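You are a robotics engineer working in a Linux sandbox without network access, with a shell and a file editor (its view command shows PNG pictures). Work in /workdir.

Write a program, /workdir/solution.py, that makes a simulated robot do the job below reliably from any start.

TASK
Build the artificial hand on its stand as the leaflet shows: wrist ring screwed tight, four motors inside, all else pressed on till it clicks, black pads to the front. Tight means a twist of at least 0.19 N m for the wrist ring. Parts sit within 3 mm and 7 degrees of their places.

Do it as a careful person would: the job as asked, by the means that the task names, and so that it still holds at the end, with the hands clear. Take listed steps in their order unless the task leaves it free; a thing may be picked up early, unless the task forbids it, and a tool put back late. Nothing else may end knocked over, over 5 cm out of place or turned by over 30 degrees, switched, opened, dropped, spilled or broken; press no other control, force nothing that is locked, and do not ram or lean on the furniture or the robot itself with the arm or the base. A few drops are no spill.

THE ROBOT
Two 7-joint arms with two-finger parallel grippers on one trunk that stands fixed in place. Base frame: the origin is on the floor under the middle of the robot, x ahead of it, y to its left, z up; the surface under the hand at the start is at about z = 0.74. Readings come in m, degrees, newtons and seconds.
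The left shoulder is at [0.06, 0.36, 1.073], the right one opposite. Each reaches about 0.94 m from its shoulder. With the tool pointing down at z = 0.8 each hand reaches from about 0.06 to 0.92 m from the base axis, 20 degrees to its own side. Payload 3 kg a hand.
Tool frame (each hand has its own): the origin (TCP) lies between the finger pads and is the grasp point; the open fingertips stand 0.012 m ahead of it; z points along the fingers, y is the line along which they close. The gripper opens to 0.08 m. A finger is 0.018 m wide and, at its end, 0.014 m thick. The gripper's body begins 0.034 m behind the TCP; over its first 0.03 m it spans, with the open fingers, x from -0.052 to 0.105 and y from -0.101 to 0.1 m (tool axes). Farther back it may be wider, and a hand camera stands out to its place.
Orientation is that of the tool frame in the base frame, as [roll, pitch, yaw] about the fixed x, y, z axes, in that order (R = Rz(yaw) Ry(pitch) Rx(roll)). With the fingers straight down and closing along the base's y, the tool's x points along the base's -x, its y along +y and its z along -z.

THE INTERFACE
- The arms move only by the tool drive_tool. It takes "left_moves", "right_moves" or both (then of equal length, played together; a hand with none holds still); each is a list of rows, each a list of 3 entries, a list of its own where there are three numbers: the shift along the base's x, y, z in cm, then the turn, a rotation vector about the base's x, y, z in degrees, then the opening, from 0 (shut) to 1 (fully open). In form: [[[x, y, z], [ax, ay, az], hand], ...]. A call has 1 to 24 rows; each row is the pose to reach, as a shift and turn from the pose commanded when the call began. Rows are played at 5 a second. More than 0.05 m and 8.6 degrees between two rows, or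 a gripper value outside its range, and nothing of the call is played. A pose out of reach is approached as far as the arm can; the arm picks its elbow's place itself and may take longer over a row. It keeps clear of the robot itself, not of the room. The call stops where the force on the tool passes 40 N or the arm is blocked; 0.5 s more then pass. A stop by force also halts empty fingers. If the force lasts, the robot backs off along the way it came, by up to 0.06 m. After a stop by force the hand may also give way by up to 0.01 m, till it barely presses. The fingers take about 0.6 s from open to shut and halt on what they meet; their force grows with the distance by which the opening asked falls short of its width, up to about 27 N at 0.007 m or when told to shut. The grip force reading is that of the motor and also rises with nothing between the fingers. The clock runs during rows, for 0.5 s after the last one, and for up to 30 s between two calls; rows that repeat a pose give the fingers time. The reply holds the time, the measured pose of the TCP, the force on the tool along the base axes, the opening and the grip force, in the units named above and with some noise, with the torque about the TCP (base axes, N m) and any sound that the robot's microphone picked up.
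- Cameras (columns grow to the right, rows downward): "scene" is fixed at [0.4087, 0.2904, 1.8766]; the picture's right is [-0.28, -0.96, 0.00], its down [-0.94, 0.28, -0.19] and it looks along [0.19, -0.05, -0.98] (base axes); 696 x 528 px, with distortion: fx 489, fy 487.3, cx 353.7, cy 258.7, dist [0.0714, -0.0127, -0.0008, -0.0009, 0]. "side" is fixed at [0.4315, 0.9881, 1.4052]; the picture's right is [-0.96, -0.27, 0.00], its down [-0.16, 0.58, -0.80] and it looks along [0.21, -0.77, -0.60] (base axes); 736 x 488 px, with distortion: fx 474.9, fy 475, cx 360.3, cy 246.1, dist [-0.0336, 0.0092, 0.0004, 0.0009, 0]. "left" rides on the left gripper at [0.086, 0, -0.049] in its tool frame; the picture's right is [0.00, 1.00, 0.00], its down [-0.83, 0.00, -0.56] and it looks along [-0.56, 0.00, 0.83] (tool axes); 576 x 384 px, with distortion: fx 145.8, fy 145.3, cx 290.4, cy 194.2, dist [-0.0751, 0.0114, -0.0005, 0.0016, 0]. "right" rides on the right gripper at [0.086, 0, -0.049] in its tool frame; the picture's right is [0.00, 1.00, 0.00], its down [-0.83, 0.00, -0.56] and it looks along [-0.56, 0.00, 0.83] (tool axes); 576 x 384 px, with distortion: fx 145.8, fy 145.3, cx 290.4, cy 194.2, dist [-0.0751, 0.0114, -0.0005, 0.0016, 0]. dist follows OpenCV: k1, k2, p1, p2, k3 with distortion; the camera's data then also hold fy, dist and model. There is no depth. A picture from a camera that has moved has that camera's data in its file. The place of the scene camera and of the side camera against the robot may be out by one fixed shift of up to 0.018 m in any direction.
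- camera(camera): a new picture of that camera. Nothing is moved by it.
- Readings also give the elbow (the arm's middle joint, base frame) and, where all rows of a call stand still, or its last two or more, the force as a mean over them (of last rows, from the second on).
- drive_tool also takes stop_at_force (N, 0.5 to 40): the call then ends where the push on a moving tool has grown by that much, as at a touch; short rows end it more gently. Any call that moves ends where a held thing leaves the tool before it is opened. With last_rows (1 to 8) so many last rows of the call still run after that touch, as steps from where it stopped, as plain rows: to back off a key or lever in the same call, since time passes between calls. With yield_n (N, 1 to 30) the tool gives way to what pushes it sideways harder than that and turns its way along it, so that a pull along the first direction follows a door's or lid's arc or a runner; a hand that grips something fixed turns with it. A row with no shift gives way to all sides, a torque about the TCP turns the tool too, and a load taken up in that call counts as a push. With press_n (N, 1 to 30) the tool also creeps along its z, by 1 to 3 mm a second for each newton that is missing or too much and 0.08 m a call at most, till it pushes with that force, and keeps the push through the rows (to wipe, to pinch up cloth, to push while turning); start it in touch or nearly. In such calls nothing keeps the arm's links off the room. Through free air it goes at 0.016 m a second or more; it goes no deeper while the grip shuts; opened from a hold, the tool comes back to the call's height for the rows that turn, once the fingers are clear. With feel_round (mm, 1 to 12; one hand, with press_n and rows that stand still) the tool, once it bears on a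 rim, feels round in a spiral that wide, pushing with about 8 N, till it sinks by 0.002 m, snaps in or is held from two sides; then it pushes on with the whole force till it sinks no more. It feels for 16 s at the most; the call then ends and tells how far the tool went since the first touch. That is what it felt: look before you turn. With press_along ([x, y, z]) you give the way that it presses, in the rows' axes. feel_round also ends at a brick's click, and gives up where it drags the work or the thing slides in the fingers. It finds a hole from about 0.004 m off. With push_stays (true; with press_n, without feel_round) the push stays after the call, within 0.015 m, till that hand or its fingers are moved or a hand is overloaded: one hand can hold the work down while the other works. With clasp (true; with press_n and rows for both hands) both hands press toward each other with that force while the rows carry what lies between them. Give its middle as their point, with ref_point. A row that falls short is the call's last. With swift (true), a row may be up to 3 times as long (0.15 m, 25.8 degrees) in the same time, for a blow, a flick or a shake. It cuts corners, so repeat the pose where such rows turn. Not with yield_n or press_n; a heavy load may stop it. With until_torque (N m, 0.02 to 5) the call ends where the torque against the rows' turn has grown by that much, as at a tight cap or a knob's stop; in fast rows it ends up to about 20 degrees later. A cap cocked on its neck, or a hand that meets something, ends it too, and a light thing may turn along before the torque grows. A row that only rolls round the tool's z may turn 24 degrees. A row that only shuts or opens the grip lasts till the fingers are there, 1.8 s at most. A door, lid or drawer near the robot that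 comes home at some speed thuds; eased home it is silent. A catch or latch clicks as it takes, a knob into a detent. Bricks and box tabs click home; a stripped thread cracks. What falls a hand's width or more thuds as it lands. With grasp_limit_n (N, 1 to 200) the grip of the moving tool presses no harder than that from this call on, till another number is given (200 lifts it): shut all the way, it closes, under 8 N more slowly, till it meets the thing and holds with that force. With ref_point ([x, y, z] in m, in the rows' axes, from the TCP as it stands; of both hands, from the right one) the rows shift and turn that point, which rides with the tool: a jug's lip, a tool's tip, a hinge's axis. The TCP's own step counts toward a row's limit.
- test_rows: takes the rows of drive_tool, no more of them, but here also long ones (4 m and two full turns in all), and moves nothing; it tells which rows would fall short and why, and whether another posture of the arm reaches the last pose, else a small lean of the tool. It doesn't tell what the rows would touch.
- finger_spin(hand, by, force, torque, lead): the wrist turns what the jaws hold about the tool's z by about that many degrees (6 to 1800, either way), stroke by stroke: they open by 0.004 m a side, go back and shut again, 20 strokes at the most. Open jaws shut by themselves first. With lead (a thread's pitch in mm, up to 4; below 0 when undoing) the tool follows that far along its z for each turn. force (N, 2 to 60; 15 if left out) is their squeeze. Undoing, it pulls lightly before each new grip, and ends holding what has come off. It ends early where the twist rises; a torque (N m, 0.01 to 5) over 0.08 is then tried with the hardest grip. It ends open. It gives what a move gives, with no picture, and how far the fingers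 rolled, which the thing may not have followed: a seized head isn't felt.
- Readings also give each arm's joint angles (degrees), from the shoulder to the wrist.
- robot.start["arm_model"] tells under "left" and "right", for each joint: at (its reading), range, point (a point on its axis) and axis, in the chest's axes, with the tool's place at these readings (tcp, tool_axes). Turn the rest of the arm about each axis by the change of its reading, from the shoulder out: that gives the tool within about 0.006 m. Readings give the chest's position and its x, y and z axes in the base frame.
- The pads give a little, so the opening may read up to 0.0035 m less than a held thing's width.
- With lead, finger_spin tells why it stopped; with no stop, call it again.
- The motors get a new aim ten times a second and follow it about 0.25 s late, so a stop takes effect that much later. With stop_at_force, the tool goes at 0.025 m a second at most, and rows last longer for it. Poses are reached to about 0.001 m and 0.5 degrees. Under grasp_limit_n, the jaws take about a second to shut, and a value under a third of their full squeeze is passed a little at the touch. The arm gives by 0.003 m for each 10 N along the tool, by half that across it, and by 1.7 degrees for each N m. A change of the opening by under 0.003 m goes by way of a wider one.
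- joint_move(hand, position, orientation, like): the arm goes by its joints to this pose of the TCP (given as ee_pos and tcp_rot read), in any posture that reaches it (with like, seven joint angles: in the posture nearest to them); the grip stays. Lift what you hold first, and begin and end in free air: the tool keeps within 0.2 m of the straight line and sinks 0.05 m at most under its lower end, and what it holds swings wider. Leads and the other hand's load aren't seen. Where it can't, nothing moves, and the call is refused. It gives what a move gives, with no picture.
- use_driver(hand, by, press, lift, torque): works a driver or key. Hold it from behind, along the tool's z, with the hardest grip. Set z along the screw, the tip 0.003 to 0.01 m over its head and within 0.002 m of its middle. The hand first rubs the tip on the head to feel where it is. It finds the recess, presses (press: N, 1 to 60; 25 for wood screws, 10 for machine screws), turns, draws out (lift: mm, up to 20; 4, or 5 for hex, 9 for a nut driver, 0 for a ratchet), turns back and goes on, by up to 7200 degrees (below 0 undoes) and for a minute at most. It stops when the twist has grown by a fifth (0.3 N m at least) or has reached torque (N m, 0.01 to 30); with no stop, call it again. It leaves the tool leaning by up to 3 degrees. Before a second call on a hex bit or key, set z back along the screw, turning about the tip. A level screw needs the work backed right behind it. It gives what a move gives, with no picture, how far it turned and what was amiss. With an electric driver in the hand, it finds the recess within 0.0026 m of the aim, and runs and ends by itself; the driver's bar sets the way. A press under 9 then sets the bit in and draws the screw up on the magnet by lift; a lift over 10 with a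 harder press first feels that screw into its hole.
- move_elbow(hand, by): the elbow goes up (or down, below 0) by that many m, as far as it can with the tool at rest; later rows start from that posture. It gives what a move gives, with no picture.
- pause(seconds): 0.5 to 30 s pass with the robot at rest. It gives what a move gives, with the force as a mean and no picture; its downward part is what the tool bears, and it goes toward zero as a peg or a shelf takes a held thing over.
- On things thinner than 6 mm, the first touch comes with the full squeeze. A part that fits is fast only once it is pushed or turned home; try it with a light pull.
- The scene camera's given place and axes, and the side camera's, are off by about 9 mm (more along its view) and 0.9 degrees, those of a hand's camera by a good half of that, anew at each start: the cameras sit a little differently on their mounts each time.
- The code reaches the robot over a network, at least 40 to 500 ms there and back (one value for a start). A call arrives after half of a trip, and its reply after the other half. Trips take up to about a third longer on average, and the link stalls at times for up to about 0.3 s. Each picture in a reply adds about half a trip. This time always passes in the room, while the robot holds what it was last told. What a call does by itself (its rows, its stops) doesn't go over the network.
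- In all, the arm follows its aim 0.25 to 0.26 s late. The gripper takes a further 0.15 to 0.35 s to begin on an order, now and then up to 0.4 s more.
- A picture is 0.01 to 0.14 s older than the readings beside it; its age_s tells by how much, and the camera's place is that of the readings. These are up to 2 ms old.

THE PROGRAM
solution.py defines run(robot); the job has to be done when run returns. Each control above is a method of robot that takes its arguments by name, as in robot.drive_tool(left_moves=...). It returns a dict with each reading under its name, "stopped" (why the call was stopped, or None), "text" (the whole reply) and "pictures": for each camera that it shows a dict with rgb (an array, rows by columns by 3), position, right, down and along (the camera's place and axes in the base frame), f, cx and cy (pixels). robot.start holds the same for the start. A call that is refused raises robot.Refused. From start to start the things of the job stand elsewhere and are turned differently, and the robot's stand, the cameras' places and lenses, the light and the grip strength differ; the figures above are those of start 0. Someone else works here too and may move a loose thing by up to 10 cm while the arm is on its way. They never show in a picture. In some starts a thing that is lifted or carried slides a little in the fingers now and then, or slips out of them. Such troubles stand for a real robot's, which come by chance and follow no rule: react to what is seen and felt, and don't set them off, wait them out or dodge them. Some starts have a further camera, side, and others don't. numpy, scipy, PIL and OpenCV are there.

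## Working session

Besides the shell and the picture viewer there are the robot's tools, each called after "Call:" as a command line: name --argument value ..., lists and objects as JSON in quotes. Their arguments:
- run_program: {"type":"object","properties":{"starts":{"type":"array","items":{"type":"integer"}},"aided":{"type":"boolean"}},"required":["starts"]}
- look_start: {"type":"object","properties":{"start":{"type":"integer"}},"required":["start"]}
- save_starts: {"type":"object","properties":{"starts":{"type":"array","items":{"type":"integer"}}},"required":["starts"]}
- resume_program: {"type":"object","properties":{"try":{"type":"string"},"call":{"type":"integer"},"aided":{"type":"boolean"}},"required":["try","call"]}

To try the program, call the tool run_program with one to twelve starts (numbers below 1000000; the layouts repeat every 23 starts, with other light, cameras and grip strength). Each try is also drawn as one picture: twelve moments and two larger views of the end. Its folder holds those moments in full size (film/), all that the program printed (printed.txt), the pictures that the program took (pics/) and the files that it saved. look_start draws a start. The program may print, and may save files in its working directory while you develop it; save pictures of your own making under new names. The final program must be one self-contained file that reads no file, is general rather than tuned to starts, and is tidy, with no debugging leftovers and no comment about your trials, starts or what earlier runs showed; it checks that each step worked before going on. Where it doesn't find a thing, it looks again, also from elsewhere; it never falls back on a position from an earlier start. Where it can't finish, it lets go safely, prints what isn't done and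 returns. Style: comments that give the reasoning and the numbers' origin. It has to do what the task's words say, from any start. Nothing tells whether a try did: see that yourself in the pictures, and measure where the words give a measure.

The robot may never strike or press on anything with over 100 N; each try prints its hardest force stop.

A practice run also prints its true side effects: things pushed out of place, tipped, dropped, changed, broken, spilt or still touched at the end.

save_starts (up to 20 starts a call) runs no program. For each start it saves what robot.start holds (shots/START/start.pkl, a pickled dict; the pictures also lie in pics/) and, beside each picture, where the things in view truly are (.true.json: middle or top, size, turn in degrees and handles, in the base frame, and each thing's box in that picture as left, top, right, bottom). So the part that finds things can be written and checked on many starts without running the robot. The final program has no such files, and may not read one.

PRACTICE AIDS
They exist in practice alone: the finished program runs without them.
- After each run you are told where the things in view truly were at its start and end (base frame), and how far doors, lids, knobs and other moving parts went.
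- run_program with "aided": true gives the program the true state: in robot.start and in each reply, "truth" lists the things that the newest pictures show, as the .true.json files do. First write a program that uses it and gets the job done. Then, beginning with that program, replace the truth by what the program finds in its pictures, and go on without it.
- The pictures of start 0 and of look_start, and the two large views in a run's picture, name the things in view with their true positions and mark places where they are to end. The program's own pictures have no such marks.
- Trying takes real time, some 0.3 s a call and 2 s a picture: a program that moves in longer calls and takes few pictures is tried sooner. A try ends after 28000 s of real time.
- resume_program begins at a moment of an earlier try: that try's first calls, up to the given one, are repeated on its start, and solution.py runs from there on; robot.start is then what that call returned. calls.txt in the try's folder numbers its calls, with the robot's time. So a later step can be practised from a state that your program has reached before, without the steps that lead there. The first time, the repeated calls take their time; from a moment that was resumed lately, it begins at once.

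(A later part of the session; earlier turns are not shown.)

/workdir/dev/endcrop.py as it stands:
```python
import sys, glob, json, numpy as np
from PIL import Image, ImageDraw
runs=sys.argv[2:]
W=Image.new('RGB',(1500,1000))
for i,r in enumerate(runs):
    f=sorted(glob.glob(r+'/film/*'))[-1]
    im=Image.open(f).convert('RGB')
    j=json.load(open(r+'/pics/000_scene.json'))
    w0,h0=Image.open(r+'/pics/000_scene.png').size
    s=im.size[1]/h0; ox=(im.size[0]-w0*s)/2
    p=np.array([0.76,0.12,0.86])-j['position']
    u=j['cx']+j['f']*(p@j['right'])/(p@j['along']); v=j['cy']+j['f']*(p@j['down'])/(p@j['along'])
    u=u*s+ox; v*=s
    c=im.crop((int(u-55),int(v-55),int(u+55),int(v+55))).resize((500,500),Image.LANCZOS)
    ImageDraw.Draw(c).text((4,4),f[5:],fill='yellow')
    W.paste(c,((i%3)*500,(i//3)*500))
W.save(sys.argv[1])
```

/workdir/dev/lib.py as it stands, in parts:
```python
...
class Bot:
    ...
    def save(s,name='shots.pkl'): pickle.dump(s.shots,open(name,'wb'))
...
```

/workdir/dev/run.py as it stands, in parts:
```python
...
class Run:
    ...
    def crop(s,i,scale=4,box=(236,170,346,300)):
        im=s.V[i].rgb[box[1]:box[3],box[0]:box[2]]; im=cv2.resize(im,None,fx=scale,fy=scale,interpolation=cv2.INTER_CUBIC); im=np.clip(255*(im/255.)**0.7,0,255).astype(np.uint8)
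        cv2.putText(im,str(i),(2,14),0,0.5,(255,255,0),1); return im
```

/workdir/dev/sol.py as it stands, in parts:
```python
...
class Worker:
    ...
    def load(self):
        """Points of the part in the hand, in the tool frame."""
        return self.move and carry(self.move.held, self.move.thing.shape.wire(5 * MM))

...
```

Call:
run_program --starts '[112,113,114,115,116,117]'

```text
start 112: the program ran to its end; ended at 833 s after 426 calls; force stops 0; side effects: none; picture: runs/052_start112/film.png
truly, at the start (base frame, m): finger motor middle [0.802, 0.593, 0.759], turned -98.0 degrees; finger motor middle [0.795, 0.548, 0.759], turned -98.0 degrees; finger motor middle [0.788, 0.502, 0.759], turned -98.0 degrees; finger motor middle [0.782, 0.457, 0.759], turned -98.0 degrees; wrist ring middle [0.757, 0.244, 0.75], turned 98.0 degrees; hand palm middle [0.55, 0.113, 0.777], turned -90.0 degrees; knuckle bar middle [0.773, 0.34, 0.758], turned 126.0 degrees; finger link middle [0.864, 0.258, 0.765], turned -45.0 degrees; fingertip middle [0.771, 0.13, 0.774], turned 115.0 degrees; finger link middle [0.706, 0.576, 0.765], turned 10.0 degrees; fingertip middle [0.802, 0.016, 0.762], turned 129.0 degrees; finger link middle [0.55, 0.259, 0.765], turned -74.0 degrees; fingertip middle [0.695, -0.126, 0.762], turned -104.0 degrees; finger link middle [0.868, 0.158, 0.765], turned 1.0 degrees; fingertip middle [0.668, 0.038, 0.762], turned 85.0 degrees; thumb link middle [0.655, 0.161, 0.762], turned 113.0 degrees
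truly, at the end (base frame, m): finger motor middle [0.76, 0.192, 0.866], turned -141.0 degrees; finger motor middle [0.76, 0.149, 0.866], turned -134.0 degrees; finger motor middle [0.76, 0.171, 0.866], turned -136.0 degrees; finger motor middle [0.76, 0.129, 0.866], turned -120.0 degrees; wrist ring middle [0.76, 0.16, 0.786], turned 117.0 degrees; hand palm middle [0.768, 0.148, 0.834], turned -90.0 degrees; knuckle bar middle [0.759, 0.16, 0.89], turned -90.0 degrees; finger link middle [0.759, 0.17, 0.92], turned -89.0 degrees; fingertip middle [0.757, 0.128, 0.958], turned -90.0 degrees; finger link middle [0.759, 0.15, 0.923], turned -90.0 degrees; fingertip middle [0.757, 0.191, 0.954], turned -89.0 degrees; finger link middle [0.759, 0.128, 0.92], turned -90.0 degrees; fingertip middle [0.757, 0.149, 0.961], turned -90.0 degrees; finger link middle [0.759, 0.191, 0.916], turned -90.0 degrees; fingertip middle [0.757, 0.17, 0.958], turned -90.0 degrees; thumb link middle [0.756, 0.096, 0.851], turned -90.0 degrees
thumb tip: the thumb tip is not where it was
Every part is fitted.

start 113: the program ran to its end; ended at 953 s after 397 calls; force stops 0; side effects: none; picture: runs/052_start113/film.png
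truly, at the start (base frame, m): finger motor middle [0.774, 0.587, 0.759], turned -75.0 degrees; finger motor middle [0.786, 0.542, 0.759], turned -75.0 degrees; finger motor middle [0.798, 0.498, 0.759], turned -75.0 degrees; finger motor middle [0.773, 0.319, 0.757], turned -90.0 degrees; wrist ring middle [0.669, 0.221, 0.75], turned -151.0 degrees; hand palm middle [0.552, 0.099, 0.777], turned 142.0 degrees; knuckle bar middle [0.684, 0.084, 0.758], turned -126.0 degrees; finger link middle [0.643, 0.63, 0.765], turned -90.0 degrees; fingertip middle [0.803, -0.095, 0.762], turned -155.0 degrees; finger link middle [0.567, 0.454, 0.765], turned 157.0 degrees; fingertip middle [0.807, -0.03, 0.762], turned -90.0 degrees; finger link middle [0.767, 0.384, 0.765], turned 25.0 degrees; fingertip middle [0.757, -0.11, 0.762], turned 170.0 degrees; finger link middle [0.815, 0.348, 0.765], turned -38.0 degrees; fingertip middle [0.548, -0.232, 0.751], turned 97.0 degrees; thumb link middle [0.74, 0.26, 0.762], turned 20.0 degrees
truly, at the end (base frame, m): finger motor middle [0.76, 0.192, 0.866], turned -127.0 degrees; finger motor middle [0.76, 0.171, 0.866], turned -114.0 degrees; finger motor middle [0.76, 0.129, 0.866], turned -99.0 degrees; finger motor middle [0.76, 0.149, 0.866], turned -119.0 degrees; wrist ring middle [0.76, 0.16, 0.786], turned 176.0 degrees; hand palm middle [0.768, 0.148, 0.834], turned -90.0 degrees; knuckle bar middle [0.759, 0.16, 0.89], turned -90.0 degrees; finger link middle [0.759, 0.128, 0.92], turned -90.0 degrees; fingertip middle [0.757, 0.149, 0.961], turned -90.0 degrees; finger link middle [0.759, 0.191, 0.916], turned -90.0 degrees; fingertip middle [0.757, 0.171, 0.958], turned -90.0 degrees; finger link middle [0.759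, 0.17, 0.92], turned -90.0 degrees; fingertip middle [0.757, 0.129, 0.958], turned -90.0 degrees; finger link middle [0.759, 0.15, 0.923], turned -91.0 degrees; fingertip middle [0.757, 0.191, 0.954], turned -90.0 degrees; thumb link middle [0.757, 0.096, 0.851], turned -90.0 degrees
Every part is fitted.

start 114: the program ran to its end; ended at 982 s after 412 calls; force stops 0; side effects: none; picture: runs/052_start114/film.png
truly, at the start (base frame, m): finger motor middle [0.822, 0.544, 0.757], turned -61.0 degrees; finger motor middle [0.745, 0.487, 0.759], turned -87.0 degrees; finger motor middle [0.748, 0.442, 0.759], turned -87.0 degrees; finger motor middle [0.751, 0.396, 0.759], turned -87.0 degrees; wrist ring middle [0.819, 0.274, 0.75], turned 96.0 degrees; hand palm middle [0.549, 0.402, 0.777], turned -90.0 degrees; knuckle bar middle [0.752, -0.092, 0.758], turned 155.0 degrees; finger link middle [0.768, 0.641, 0.765], turned -172.0 degrees; fingertip middle [0.707, -0.118, 0.749], turned 15.0 degrees; finger link middle [0.686, 0.336, 0.765], turned 170.0 degrees; fingertip middle [0.888, -0.213, 0.762], turned 42.0 degrees; finger link middle [0.542, 0.15, 0.765], turned -48.0 degrees; fingertip middle [0.594, 0.166, 0.762], turned 152.0 degrees; finger link middle [0.81, 0.464, 0.765], turned -175.0 degrees; fingertip middle [0.715, -0.22, 0.762], turned -141.0 degrees; thumb link middle [0.697, 0.255, 0.762], turned 100.0 degrees
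truly, at the end (base frame, m): finger motor middle [0.76, 0.192, 0.866], turned -114.0 degrees; finger motor middle [0.76, 0.149, 0.866], turned -129.0 degrees; finger motor middle [0.76, 0.17, 0.866], turned -126.0 degrees; finger motor middle [0.76, 0.128, 0.866], turned -104.0 degrees; wrist ring middle [0.76, 0.16, 0.786], turned 54.0 degrees; hand palm middle [0.768, 0.147, 0.834], turned -90.0 degrees; knuckle bar middle [0.759, 0.16, 0.89], turned -89.0 degrees; finger link middle [0.759, 0.191, 0.916], turned -89.0 degrees; fingertip middle [0.756, 0.191, 0.954], turned -90.0 degrees; finger link middle [0.759, 0.17, 0.92], turned -90.0 degrees; fingertip middle [0.757, 0.17, 0.958], turned -90.0 degrees; finger link middle [0.759, 0.15, 0.923], turned -90.0 degrees; fingertip middle [0.757, 0.128, 0.958], turned -90.0 degrees; finger link middle [0.76, 0.128, 0.92], turned -90.0 degrees; fingertip middle [0.757, 0.15, 0.961], turned -90.0 degrees; thumb link middle [0.756, 0.096, 0.851], turned -90.0 degrees
Every part is fitted.

start 115: the program ran to its end; ended at 934 s after 418 calls; force stops 0; side effects: none; picture: runs/052_start115/film.png
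truly, at the start (base frame, m): finger motor middle [0.666, 0.646, 0.757], turned 47.0 degrees; finger motor middle [0.748, 0.421, 0.759], turned -95.0 degrees; finger motor middle [0.743, 0.375, 0.759], turned -95.0 degrees; finger motor middle [0.739, 0.33, 0.759], turned -95.0 degrees; wrist ring middle [0.591, 0.129, 0.75], turned 103.0 degrees; hand palm middle [0.725, 0.206, 0.777], turned -7.0 degrees; knuckle bar middle [0.875, 0.088, 0.758], turned 126.0 degrees; finger link middle [0.68, 0.325, 0.765], turned 144.0 degrees; fingertip middle [0.79, 0.016, 0.762], turned 99.0 degrees; finger link middle [0.554, 0.416, 0.765], turned 73.0 degrees; fingertip middle [0.821, -0.131, 0.762], turned 142.0 degrees; finger link middle [0.599, 0.53, 0.775], turned 177.0 degrees; fingertip middle [0.695, -0.333, 0.762], turned 138.0 degrees; finger link middle [0.559, 0.586, 0.765], turned -44.0 degrees; fingertip middle [0.923, -0.207, 0.762], turned -72.0 degrees; thumb link middle [0.842, 0.352, 0.762], turned -148.0 degrees
truly, at the end (base frame, m): finger motor middle [0.76, 0.12, 0.866], turned -1.0 degrees; finger motor middle [0.76, 0.142, 0.866], turned -124.0 degrees; finger motor middle [0.76, 0.099, 0.866], turned -132.0 degrees; finger motor middle [0.76, 0.079, 0.866], turned -106.0 degrees; wrist ring middle [0.76, 0.11, 0.786], turned 127.0 degrees; hand palm middle [0.768, 0.097, 0.834], turned -90.0 degrees; knuckle bar middle [0.759, 0.11, 0.89], turned -90.0 degrees; finger link middle [0.759, 0.141, 0.916], turned -90.0 degrees; fingertip middle [0.757, 0.079, 0.958], turned -91.0 degrees; finger link middle [0.759, 0.12, 0.92], turned -90.0 degrees; fingertip middle [0.757, 0.12, 0.958], turned -90.0 degrees; finger link middle [0.759, 0.079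, 0.92], turned -90.0 degrees; fingertip middle [0.757, 0.099, 0.961], turned -90.0 degrees; finger link middle [0.759, 0.099, 0.923], turned -90.0 degrees; fingertip middle [0.757, 0.141, 0.954], turned -90.0 degrees; thumb link middle [0.756, 0.046, 0.851], turned -90.0 degrees
Every part is fitted.

start 116: the program ran to its end; ended at 938 s after 451 calls; force stops 0; side effects: none; picture: runs/052_start116/film.png
truly, at the start (base frame, m): finger motor middle [0.875, 0.624, 0.757], turned -79.0 degrees; finger motor middle [0.836, 0.425, 0.759], turned -96.0 degrees; finger motor middle [0.831, 0.379, 0.759], turned -96.0 degrees; finger motor middle [0.825, 0.333, 0.759], turned -96.0 degrees; wrist ring middle [0.642, 0.203, 0.75], turned -66.0 degrees; hand palm middle [0.831, 0.206, 0.777], turned -99.0 degrees; knuckle bar middle [0.757, -0.033, 0.758], turned -150.0 degrees; finger link middle [0.639, 0.315, 0.765], turned 50.0 degrees; fingertip middle [0.644, 0.12, 0.762], turned 4.0 degrees; finger link middle [0.599, 0.119, 0.765], turned 11.0 degrees; fingertip middle [0.787, -0.186, 0.762], turned -155.0 degrees; finger link middle [0.663, 0.333, 0.75], turned -86.0 degrees; fingertip middle [0.596, -0.029, 0.762], turned 70.0 degrees; finger link middle [0.809, 0.088, 0.777], turned -176.0 degrees; fingertip middle [0.854, -0.085, 0.762], turned 42.0 degrees; thumb link middle [0.65, 0.007, 0.762], turned 167.0 degrees
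truly, at the end (base frame, m): finger motor middle [0.76, 0.141, 0.866], turned -169.0 degrees; finger motor middle [0.76, 0.12, 0.866], turned -131.0 degrees; finger motor middle [0.76, 0.1, 0.866], turned -134.0 degrees; finger motor middle [0.76, 0.079, 0.866], turned -105.0 degrees; wrist ring middle [0.76, 0.11, 0.786], turned -68.0 degrees; hand palm middle [0.768, 0.098, 0.834], turned -90.0 degrees; knuckle bar middle [0.759, 0.11, 0.89], turned -90.0 degrees; finger link middle [0.759, 0.12, 0.92], turned -89.0 degrees; fingertip middle [0.757, 0.1, 0.961], turned -91.0 degrees; finger link middle [0.759, 0.078, 0.92], turned -90.0 degrees; fingertip middle [0.757, 0.121, 0.958], turned -91.0 degrees; finger link middle [0.759, 0.142, 0.916], turned -90.0 degrees; fingertip middle [0.757, 0.078, 0.958], turned -90.0 degrees; finger link middle [0.759, 0.099, 0.923], turned -90.0 degrees; fingertip middle [0.757, 0.141, 0.954], turned -90.0 degrees; thumb link middle [0.756, 0.046, 0.851], turned -90.0 degrees
Every part is fitted.

start 117: the program ran to its end; ended at 832 s after 423 calls; force stops 0; side effects: none; picture: runs/052_start117/film.png
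truly, at the start (base frame, m): finger motor middle [0.713, 0.642, 0.757], turned 21.0 degrees; finger motor middle [0.739, 0.452, 0.759], turned -94.0 degrees; finger motor middle [0.736, 0.406, 0.759], turned -94.0 degrees; finger motor middle [0.733, 0.36, 0.759], turned -94.0 degrees; wrist ring middle [0.644, 0.26, 0.75], turned 116.0 degrees; hand palm middle [0.855, 0.29, 0.777], turned 74.0 degrees; knuckle bar middle [0.791, 0.023, 0.758], turned -116.0 degrees; finger link middle [0.582, 0.293, 0.765], turned 121.0 degrees; fingertip middle [0.745, -0.118, 0.762], turned -45.0 degrees; finger link middle [0.56, 0.394, 0.765], turned -106.0 degrees; fingertip middle [0.59, 0.192, 0.762], turned 145.0 degrees; finger link middle [0.572, 0.435, 0.765], turned -125.0 degrees; fingertip middle [0.545, -0.222, 0.762], turned -7.0 degrees; finger link middle [0.641, 0.373, 0.775], turned -37.0 degrees; fingertip middle [0.708, -0.186, 0.762], turned 137.0 degrees; thumb link middle [0.616, 0.62, 0.762], turned 157.0 degrees
truly, at the end (base frame, m): finger motor middle [0.76, 0.128, 0.866], turned -17.0 degrees; finger motor middle [0.76, 0.15, 0.866], turned -127.0 degrees; finger motor middle [0.76, 0.191, 0.866], turned -120.0 degrees; finger motor middle [0.76, 0.17, 0.866], turned -114.0 degrees; wrist ring middle [0.76, 0.16, 0.786], turned 133.0 degrees; hand palm middle [0.768, 0.147, 0.834], turned -90.0 degrees; knuckle bar middle [0.759, 0.16, 0.89], turned -90.0 degrees; finger link middle [0.759, 0.191, 0.916], turned -90.0 degrees; fingertip middle [0.757, 0.17, 0.958], turned -90.0 degrees; finger link middle [0.759, 0.149, 0.923], turned -90.0 degrees; fingertip middle [0.757, 0.129, 0.958], turned -90.0 degrees; finger link middle [0.759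, 0.17, 0.92], turned -90.0 degrees; fingertip middle [0.757, 0.149, 0.961], turned -89.0 degrees; finger link middle [0.759, 0.128, 0.92], turned -90.0 degrees; fingertip middle [0.757, 0.191, 0.954], turned -90.0 degrees; thumb link middle [0.756, 0.096, 0.851], turned -90.0 degrees
thumb tip: the thumb tip did not go home
Every part is fitted.
```

```bash
cd /workdir; python dev/endcrop.py v/end052b.png runs/052_start1{12,13,14,15,16,17}; python - <<'E'
from PIL import Image, ImageDraw
import glob, json, numpy as np
# the last hand picture that shows the back of the hand, for the battery
runs=['runs/050_start101','runs/051_start109','runs/051_start111']+['runs/052_start%d'%s for s in range(112,118)]
W=Image.new('RGB',(1200,1200))
for i,r in enumerate(runs):
    best=None
    for f in sorted(glob.glob(r+'/pics/*left.png'))[-22:]:
        j=json.load(open(f[:-4]+'.json')); p=np.array(j['position'])
        if p[2]>0.95 and p[0]>0.74+(0.05 if '109' in r else 0) and abs(p[1]-0.13)<0.14: best=f,j
    if not best: continue
    f,j=best
    im=Image.open(f).convert('RGB').crop((190,90,390,290)).resize((400,400),Image.LANCZOS)
    ImageDraw.Draw(im).text((4,4),f[5:],fill='yellow')
    W.paste(im,((i%3)*400,(i//3)*400))
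W.save('v/bat052.png')
E
```

```text
(no output)
```

View /workdir/v/end052b.png

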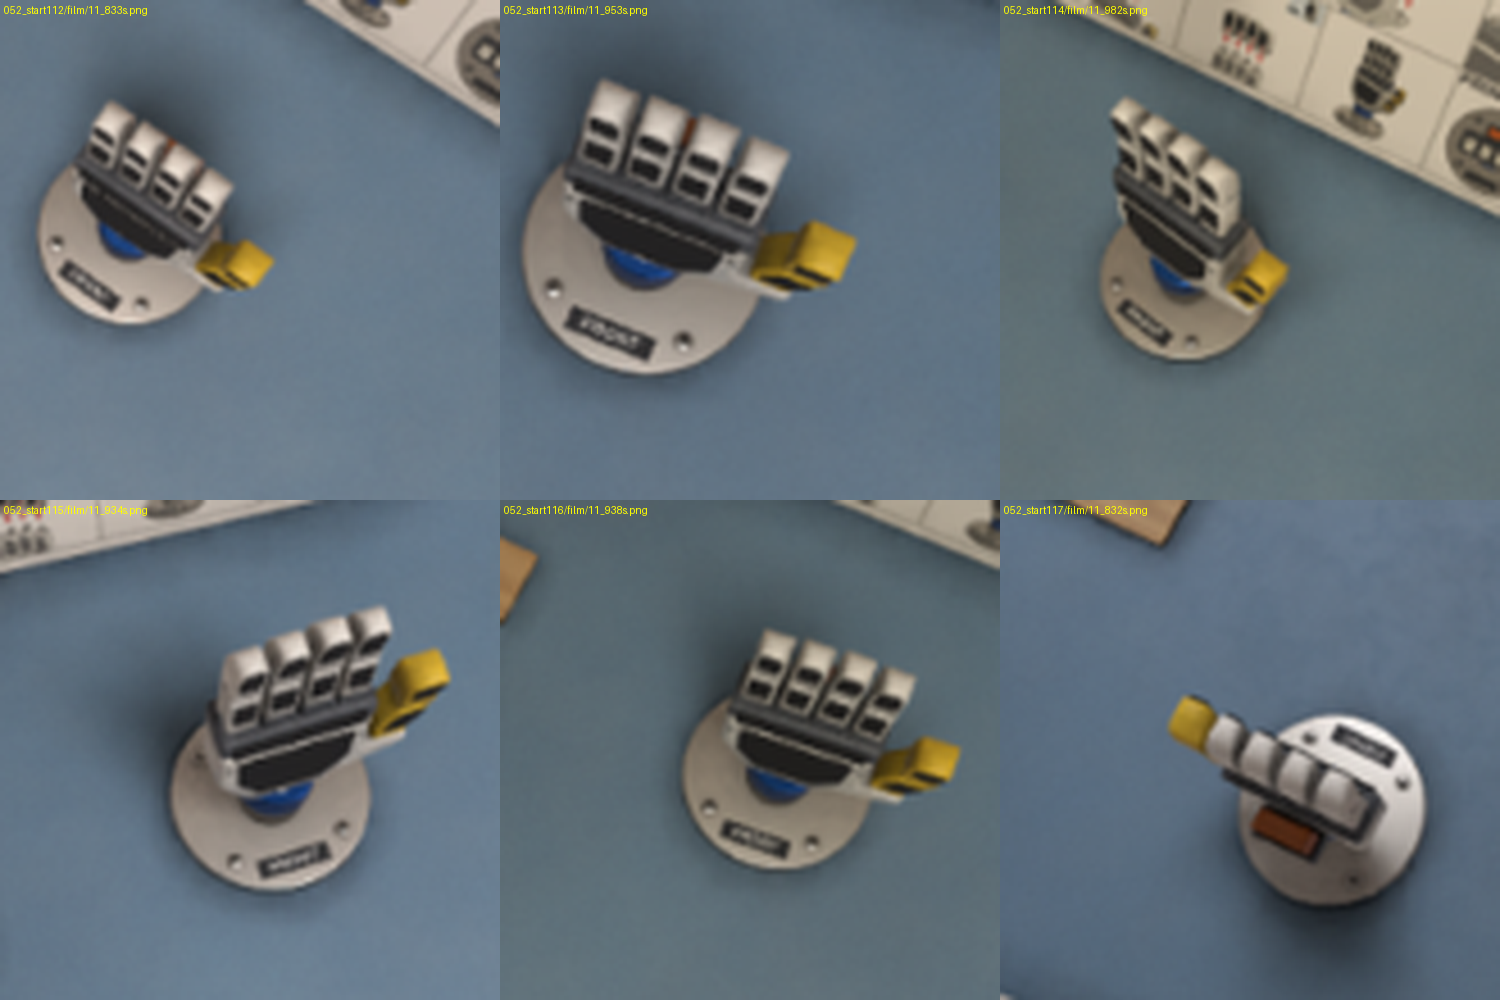

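View /workdir/v/bat052.png

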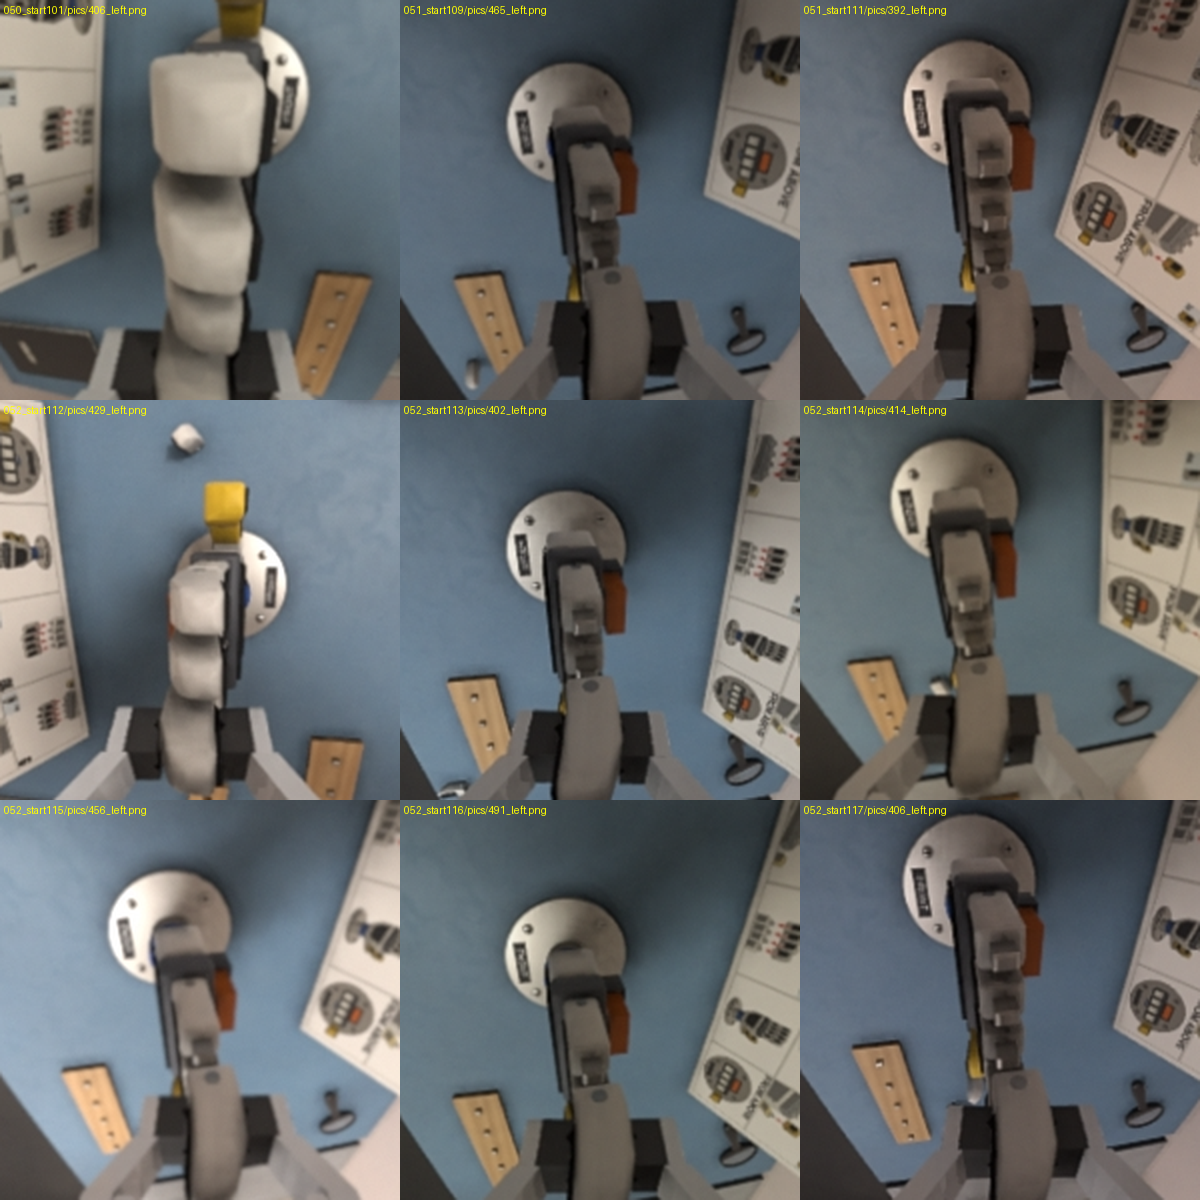

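```bash
cd /workdir; python - <<'E'
from PIL import Image, ImageDraw
import glob, json, numpy as np
W=Image.new('RGB',(1600,1200)); i=0
for r,n in (('runs/050_start101',4),('runs/052_start117',8)):
    L=[]
    for f in sorted(glob.glob(r+'/pics/*left.png')):
        j=json.load(open(f[:-4]+'.json')); p=np.array(j['position'])
        if p[2]>0.93 and np.hypot(p[0]-0.76,p[1]-0.14)<0.15 and int(f.split('/')[-1][:3])>200: L.append(f)
    L=L[-9:-9+n] if n==4 else L[-12:-4]
    for f in L:
        im=Image.open(f).convert('RGB').crop((180,90,400,310)).resize((400,400),Image.LANCZOS)
        ImageDraw.Draw(im).text((4,4),f[5:],fill='yellow')
        W.paste(im,((i%4)*400,(i//4)*400)); i+=1
W.save('v/chk.png')
E
```

```text
(no output)
```

View /workdir/v/chk.png

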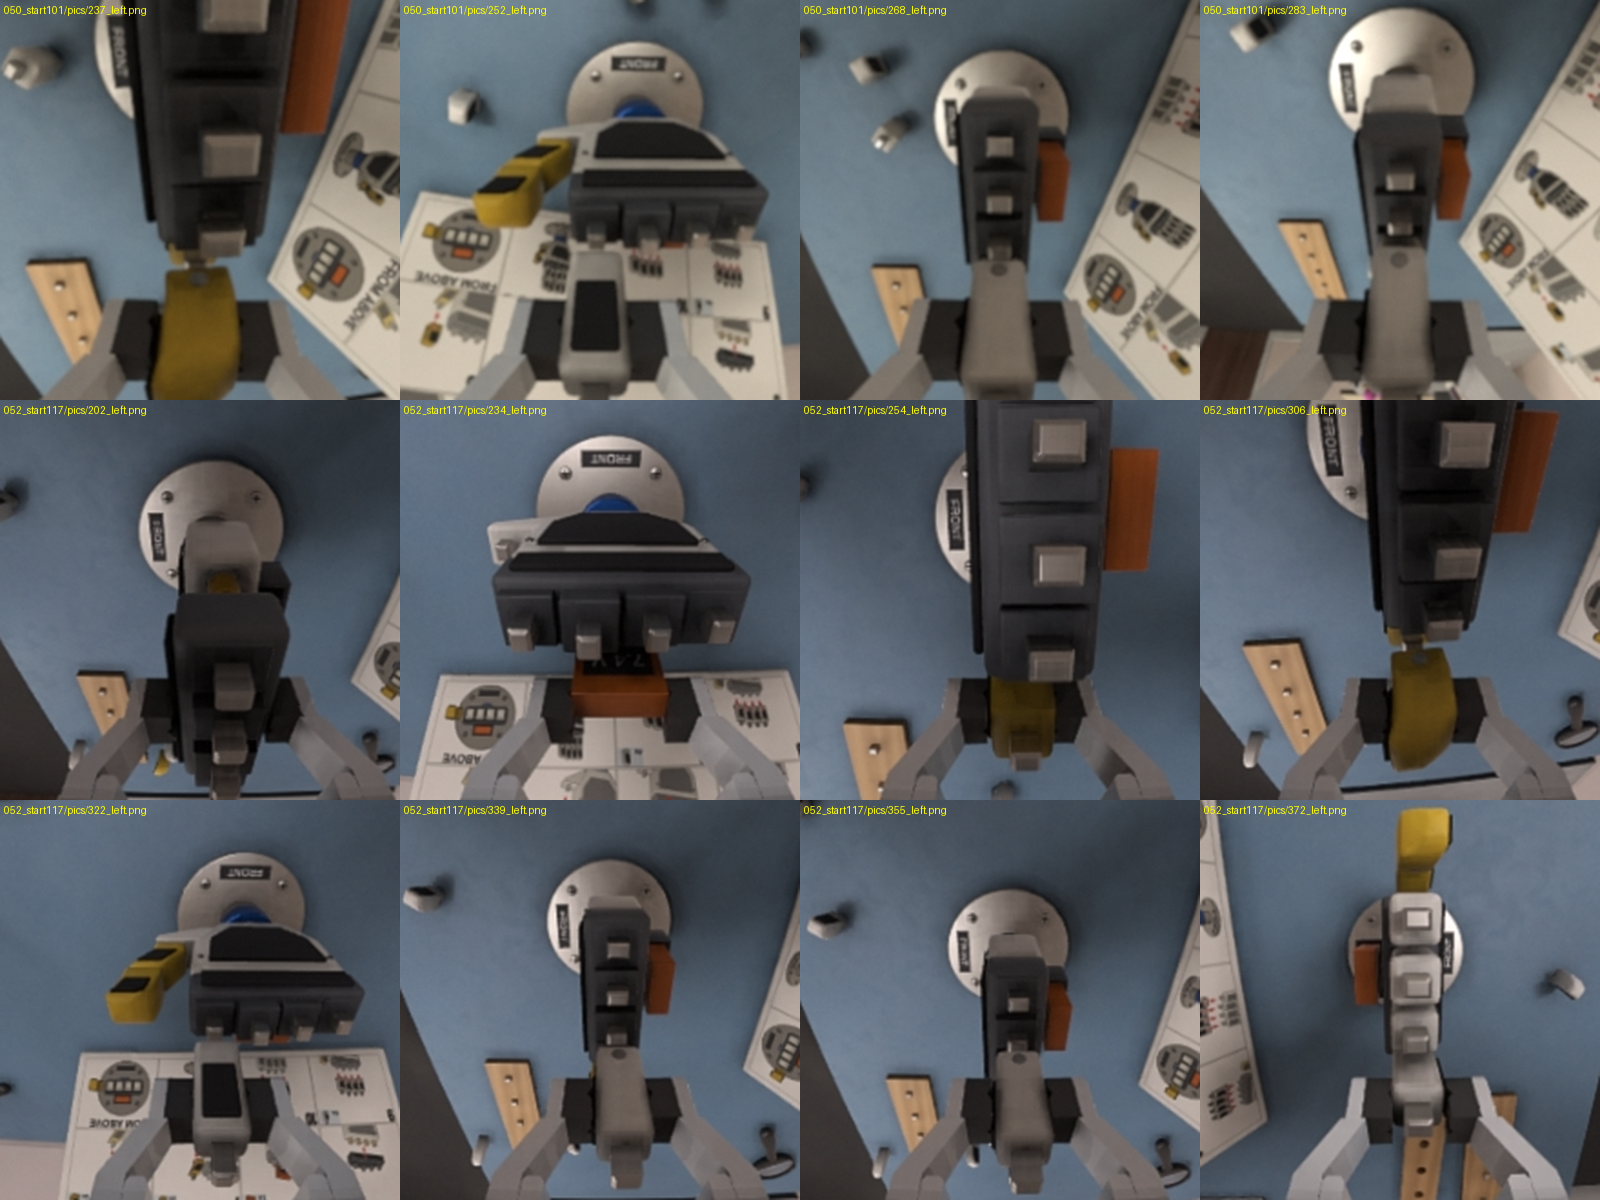

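```bash
cd /workdir; grep -n -i "battery" src/*.py; sed -n 1,154p src/45_kinds.py | grep -n -i -A6 "battery" | head -60; ls v | grep -i -E "leaf|batt" 
```

```text
src/30_shapes.py:127:    ('dark', block(33, 55, 19.7, 11.15, y=24.15)), ('black', block(54, 55.05, 16.9, 7, y=25.5)),  # battery pocket
src/30_shapes.py:137:BATTERY = Shape([('orange', block(0, 45, 16, 6.2)), ('black', block(22, 37, 13, 6.4))])
src/45_kinds.py:87:    Kind('battery', BATTERY, [((0, y, z), SIDES, 32) for y, z in ((0, 22), (0, 38), (-3, 38), (3, 38))]
src/45_kinds.py:151:            + [Step('knuckle bar', (0, 0, 75), 12), Step('battery', (0, 26, 37.5), 18),
87:    Kind('battery', BATTERY, [((0, y, z), SIDES, 32) for y, z in ((0, 22), (0, 38), (-3, 38), (3, 38))]
88-         + [((0, 0, 32), FRONT, 12.8)],
89-         twins=about('z', np.array([0, 180]))),
90-    Kind('thumb link', THUMB_LINK, [((5, -0.55, 20), FRONT, 21.7), ((9, -0.55, 27), FRONT, 21.7),
91-                                    ((12, 0, 39), FRONT, 8.8), ((5.5, 0, 21.5), about('y', 27.6) @ SIDES, 18.2)]),
92-    Kind('thumb tip', THUMB_TIP, [((0, -2, 21), about('x', 5), 22.4), ((0, -0.5, 19), SIDES, 20.2)]),
93-    Kind('motor', MOTOR, [((0, 0, z), SIDES, 12) for z in (10, 30)], 4, ANY_TURN, round_rests(MOTOR)),
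--
151:            + [Step('knuckle bar', (0, 0, 75), 12), Step('battery', (0, 26, 37.5), 18),
152-               Step('thumb link', (58.4, -3.1, 32.5), 10), Step('thumb tip', (70.4, -3.1, 66), 10)]
153-            + [Step('finger link', (ROW[k], 0, 75 + KNUCKLES[k]), 10) for k in row]
154-            + [Step('fingertip', (ROW[k], 0, 115 + KNUCKLES[k]), 10) for k in row])
```

```bash
cd /workdir; python - <<'E'
from PIL import Image, ImageDraw
import glob, json, numpy as np, cv2
r='runs/052_start117'
out=[]
for f in sorted(glob.glob(r+'/pics/*left.png')+glob.glob(r+'/pics/*right.png')):
    n=int(f.split('/')[-1][:3])
    if n>235: continue
    a=np.array(Image.open(f).convert('RGB')).astype(int)
    m=((a[...,0]>a[...,1]*1.7)&(a[...,0]>a[...,2]*2.6)&(a[...,0]>60)).astype(np.uint8)
    k,lab,st,c=cv2.connectedComponentsWithStats(m)
    if k<2: continue
    i=1+np.argmax(st[1:,4])
    if st[i,4]<110: continue
    j=json.load(open(f[:-4]+'.json'))
    out.append((f,c[i],max(st[i,2],st[i,3]),j))
W=Image.new('RGB',(1500,900))
for i,(f,c,s,j) in enumerate(out[:15]):
    h=max(22,s*0.9)
    im=Image.open(f).convert('RGB').crop((int(c[0]-h),int(c[1]-h),int(c[0]+h),int(c[1]+h))).resize((300,300),Image.LANCZOS)
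    ImageDraw.Draw(im).text((4,4),f.split('/')[-1]+str(np.round(j['position'][:2],2)),fill='yellow')
    W.paste(im,((i%5)*300,(i//5)*300))
W.save('v/bat117.png'); print(len(out))
E
```

```text
26
```

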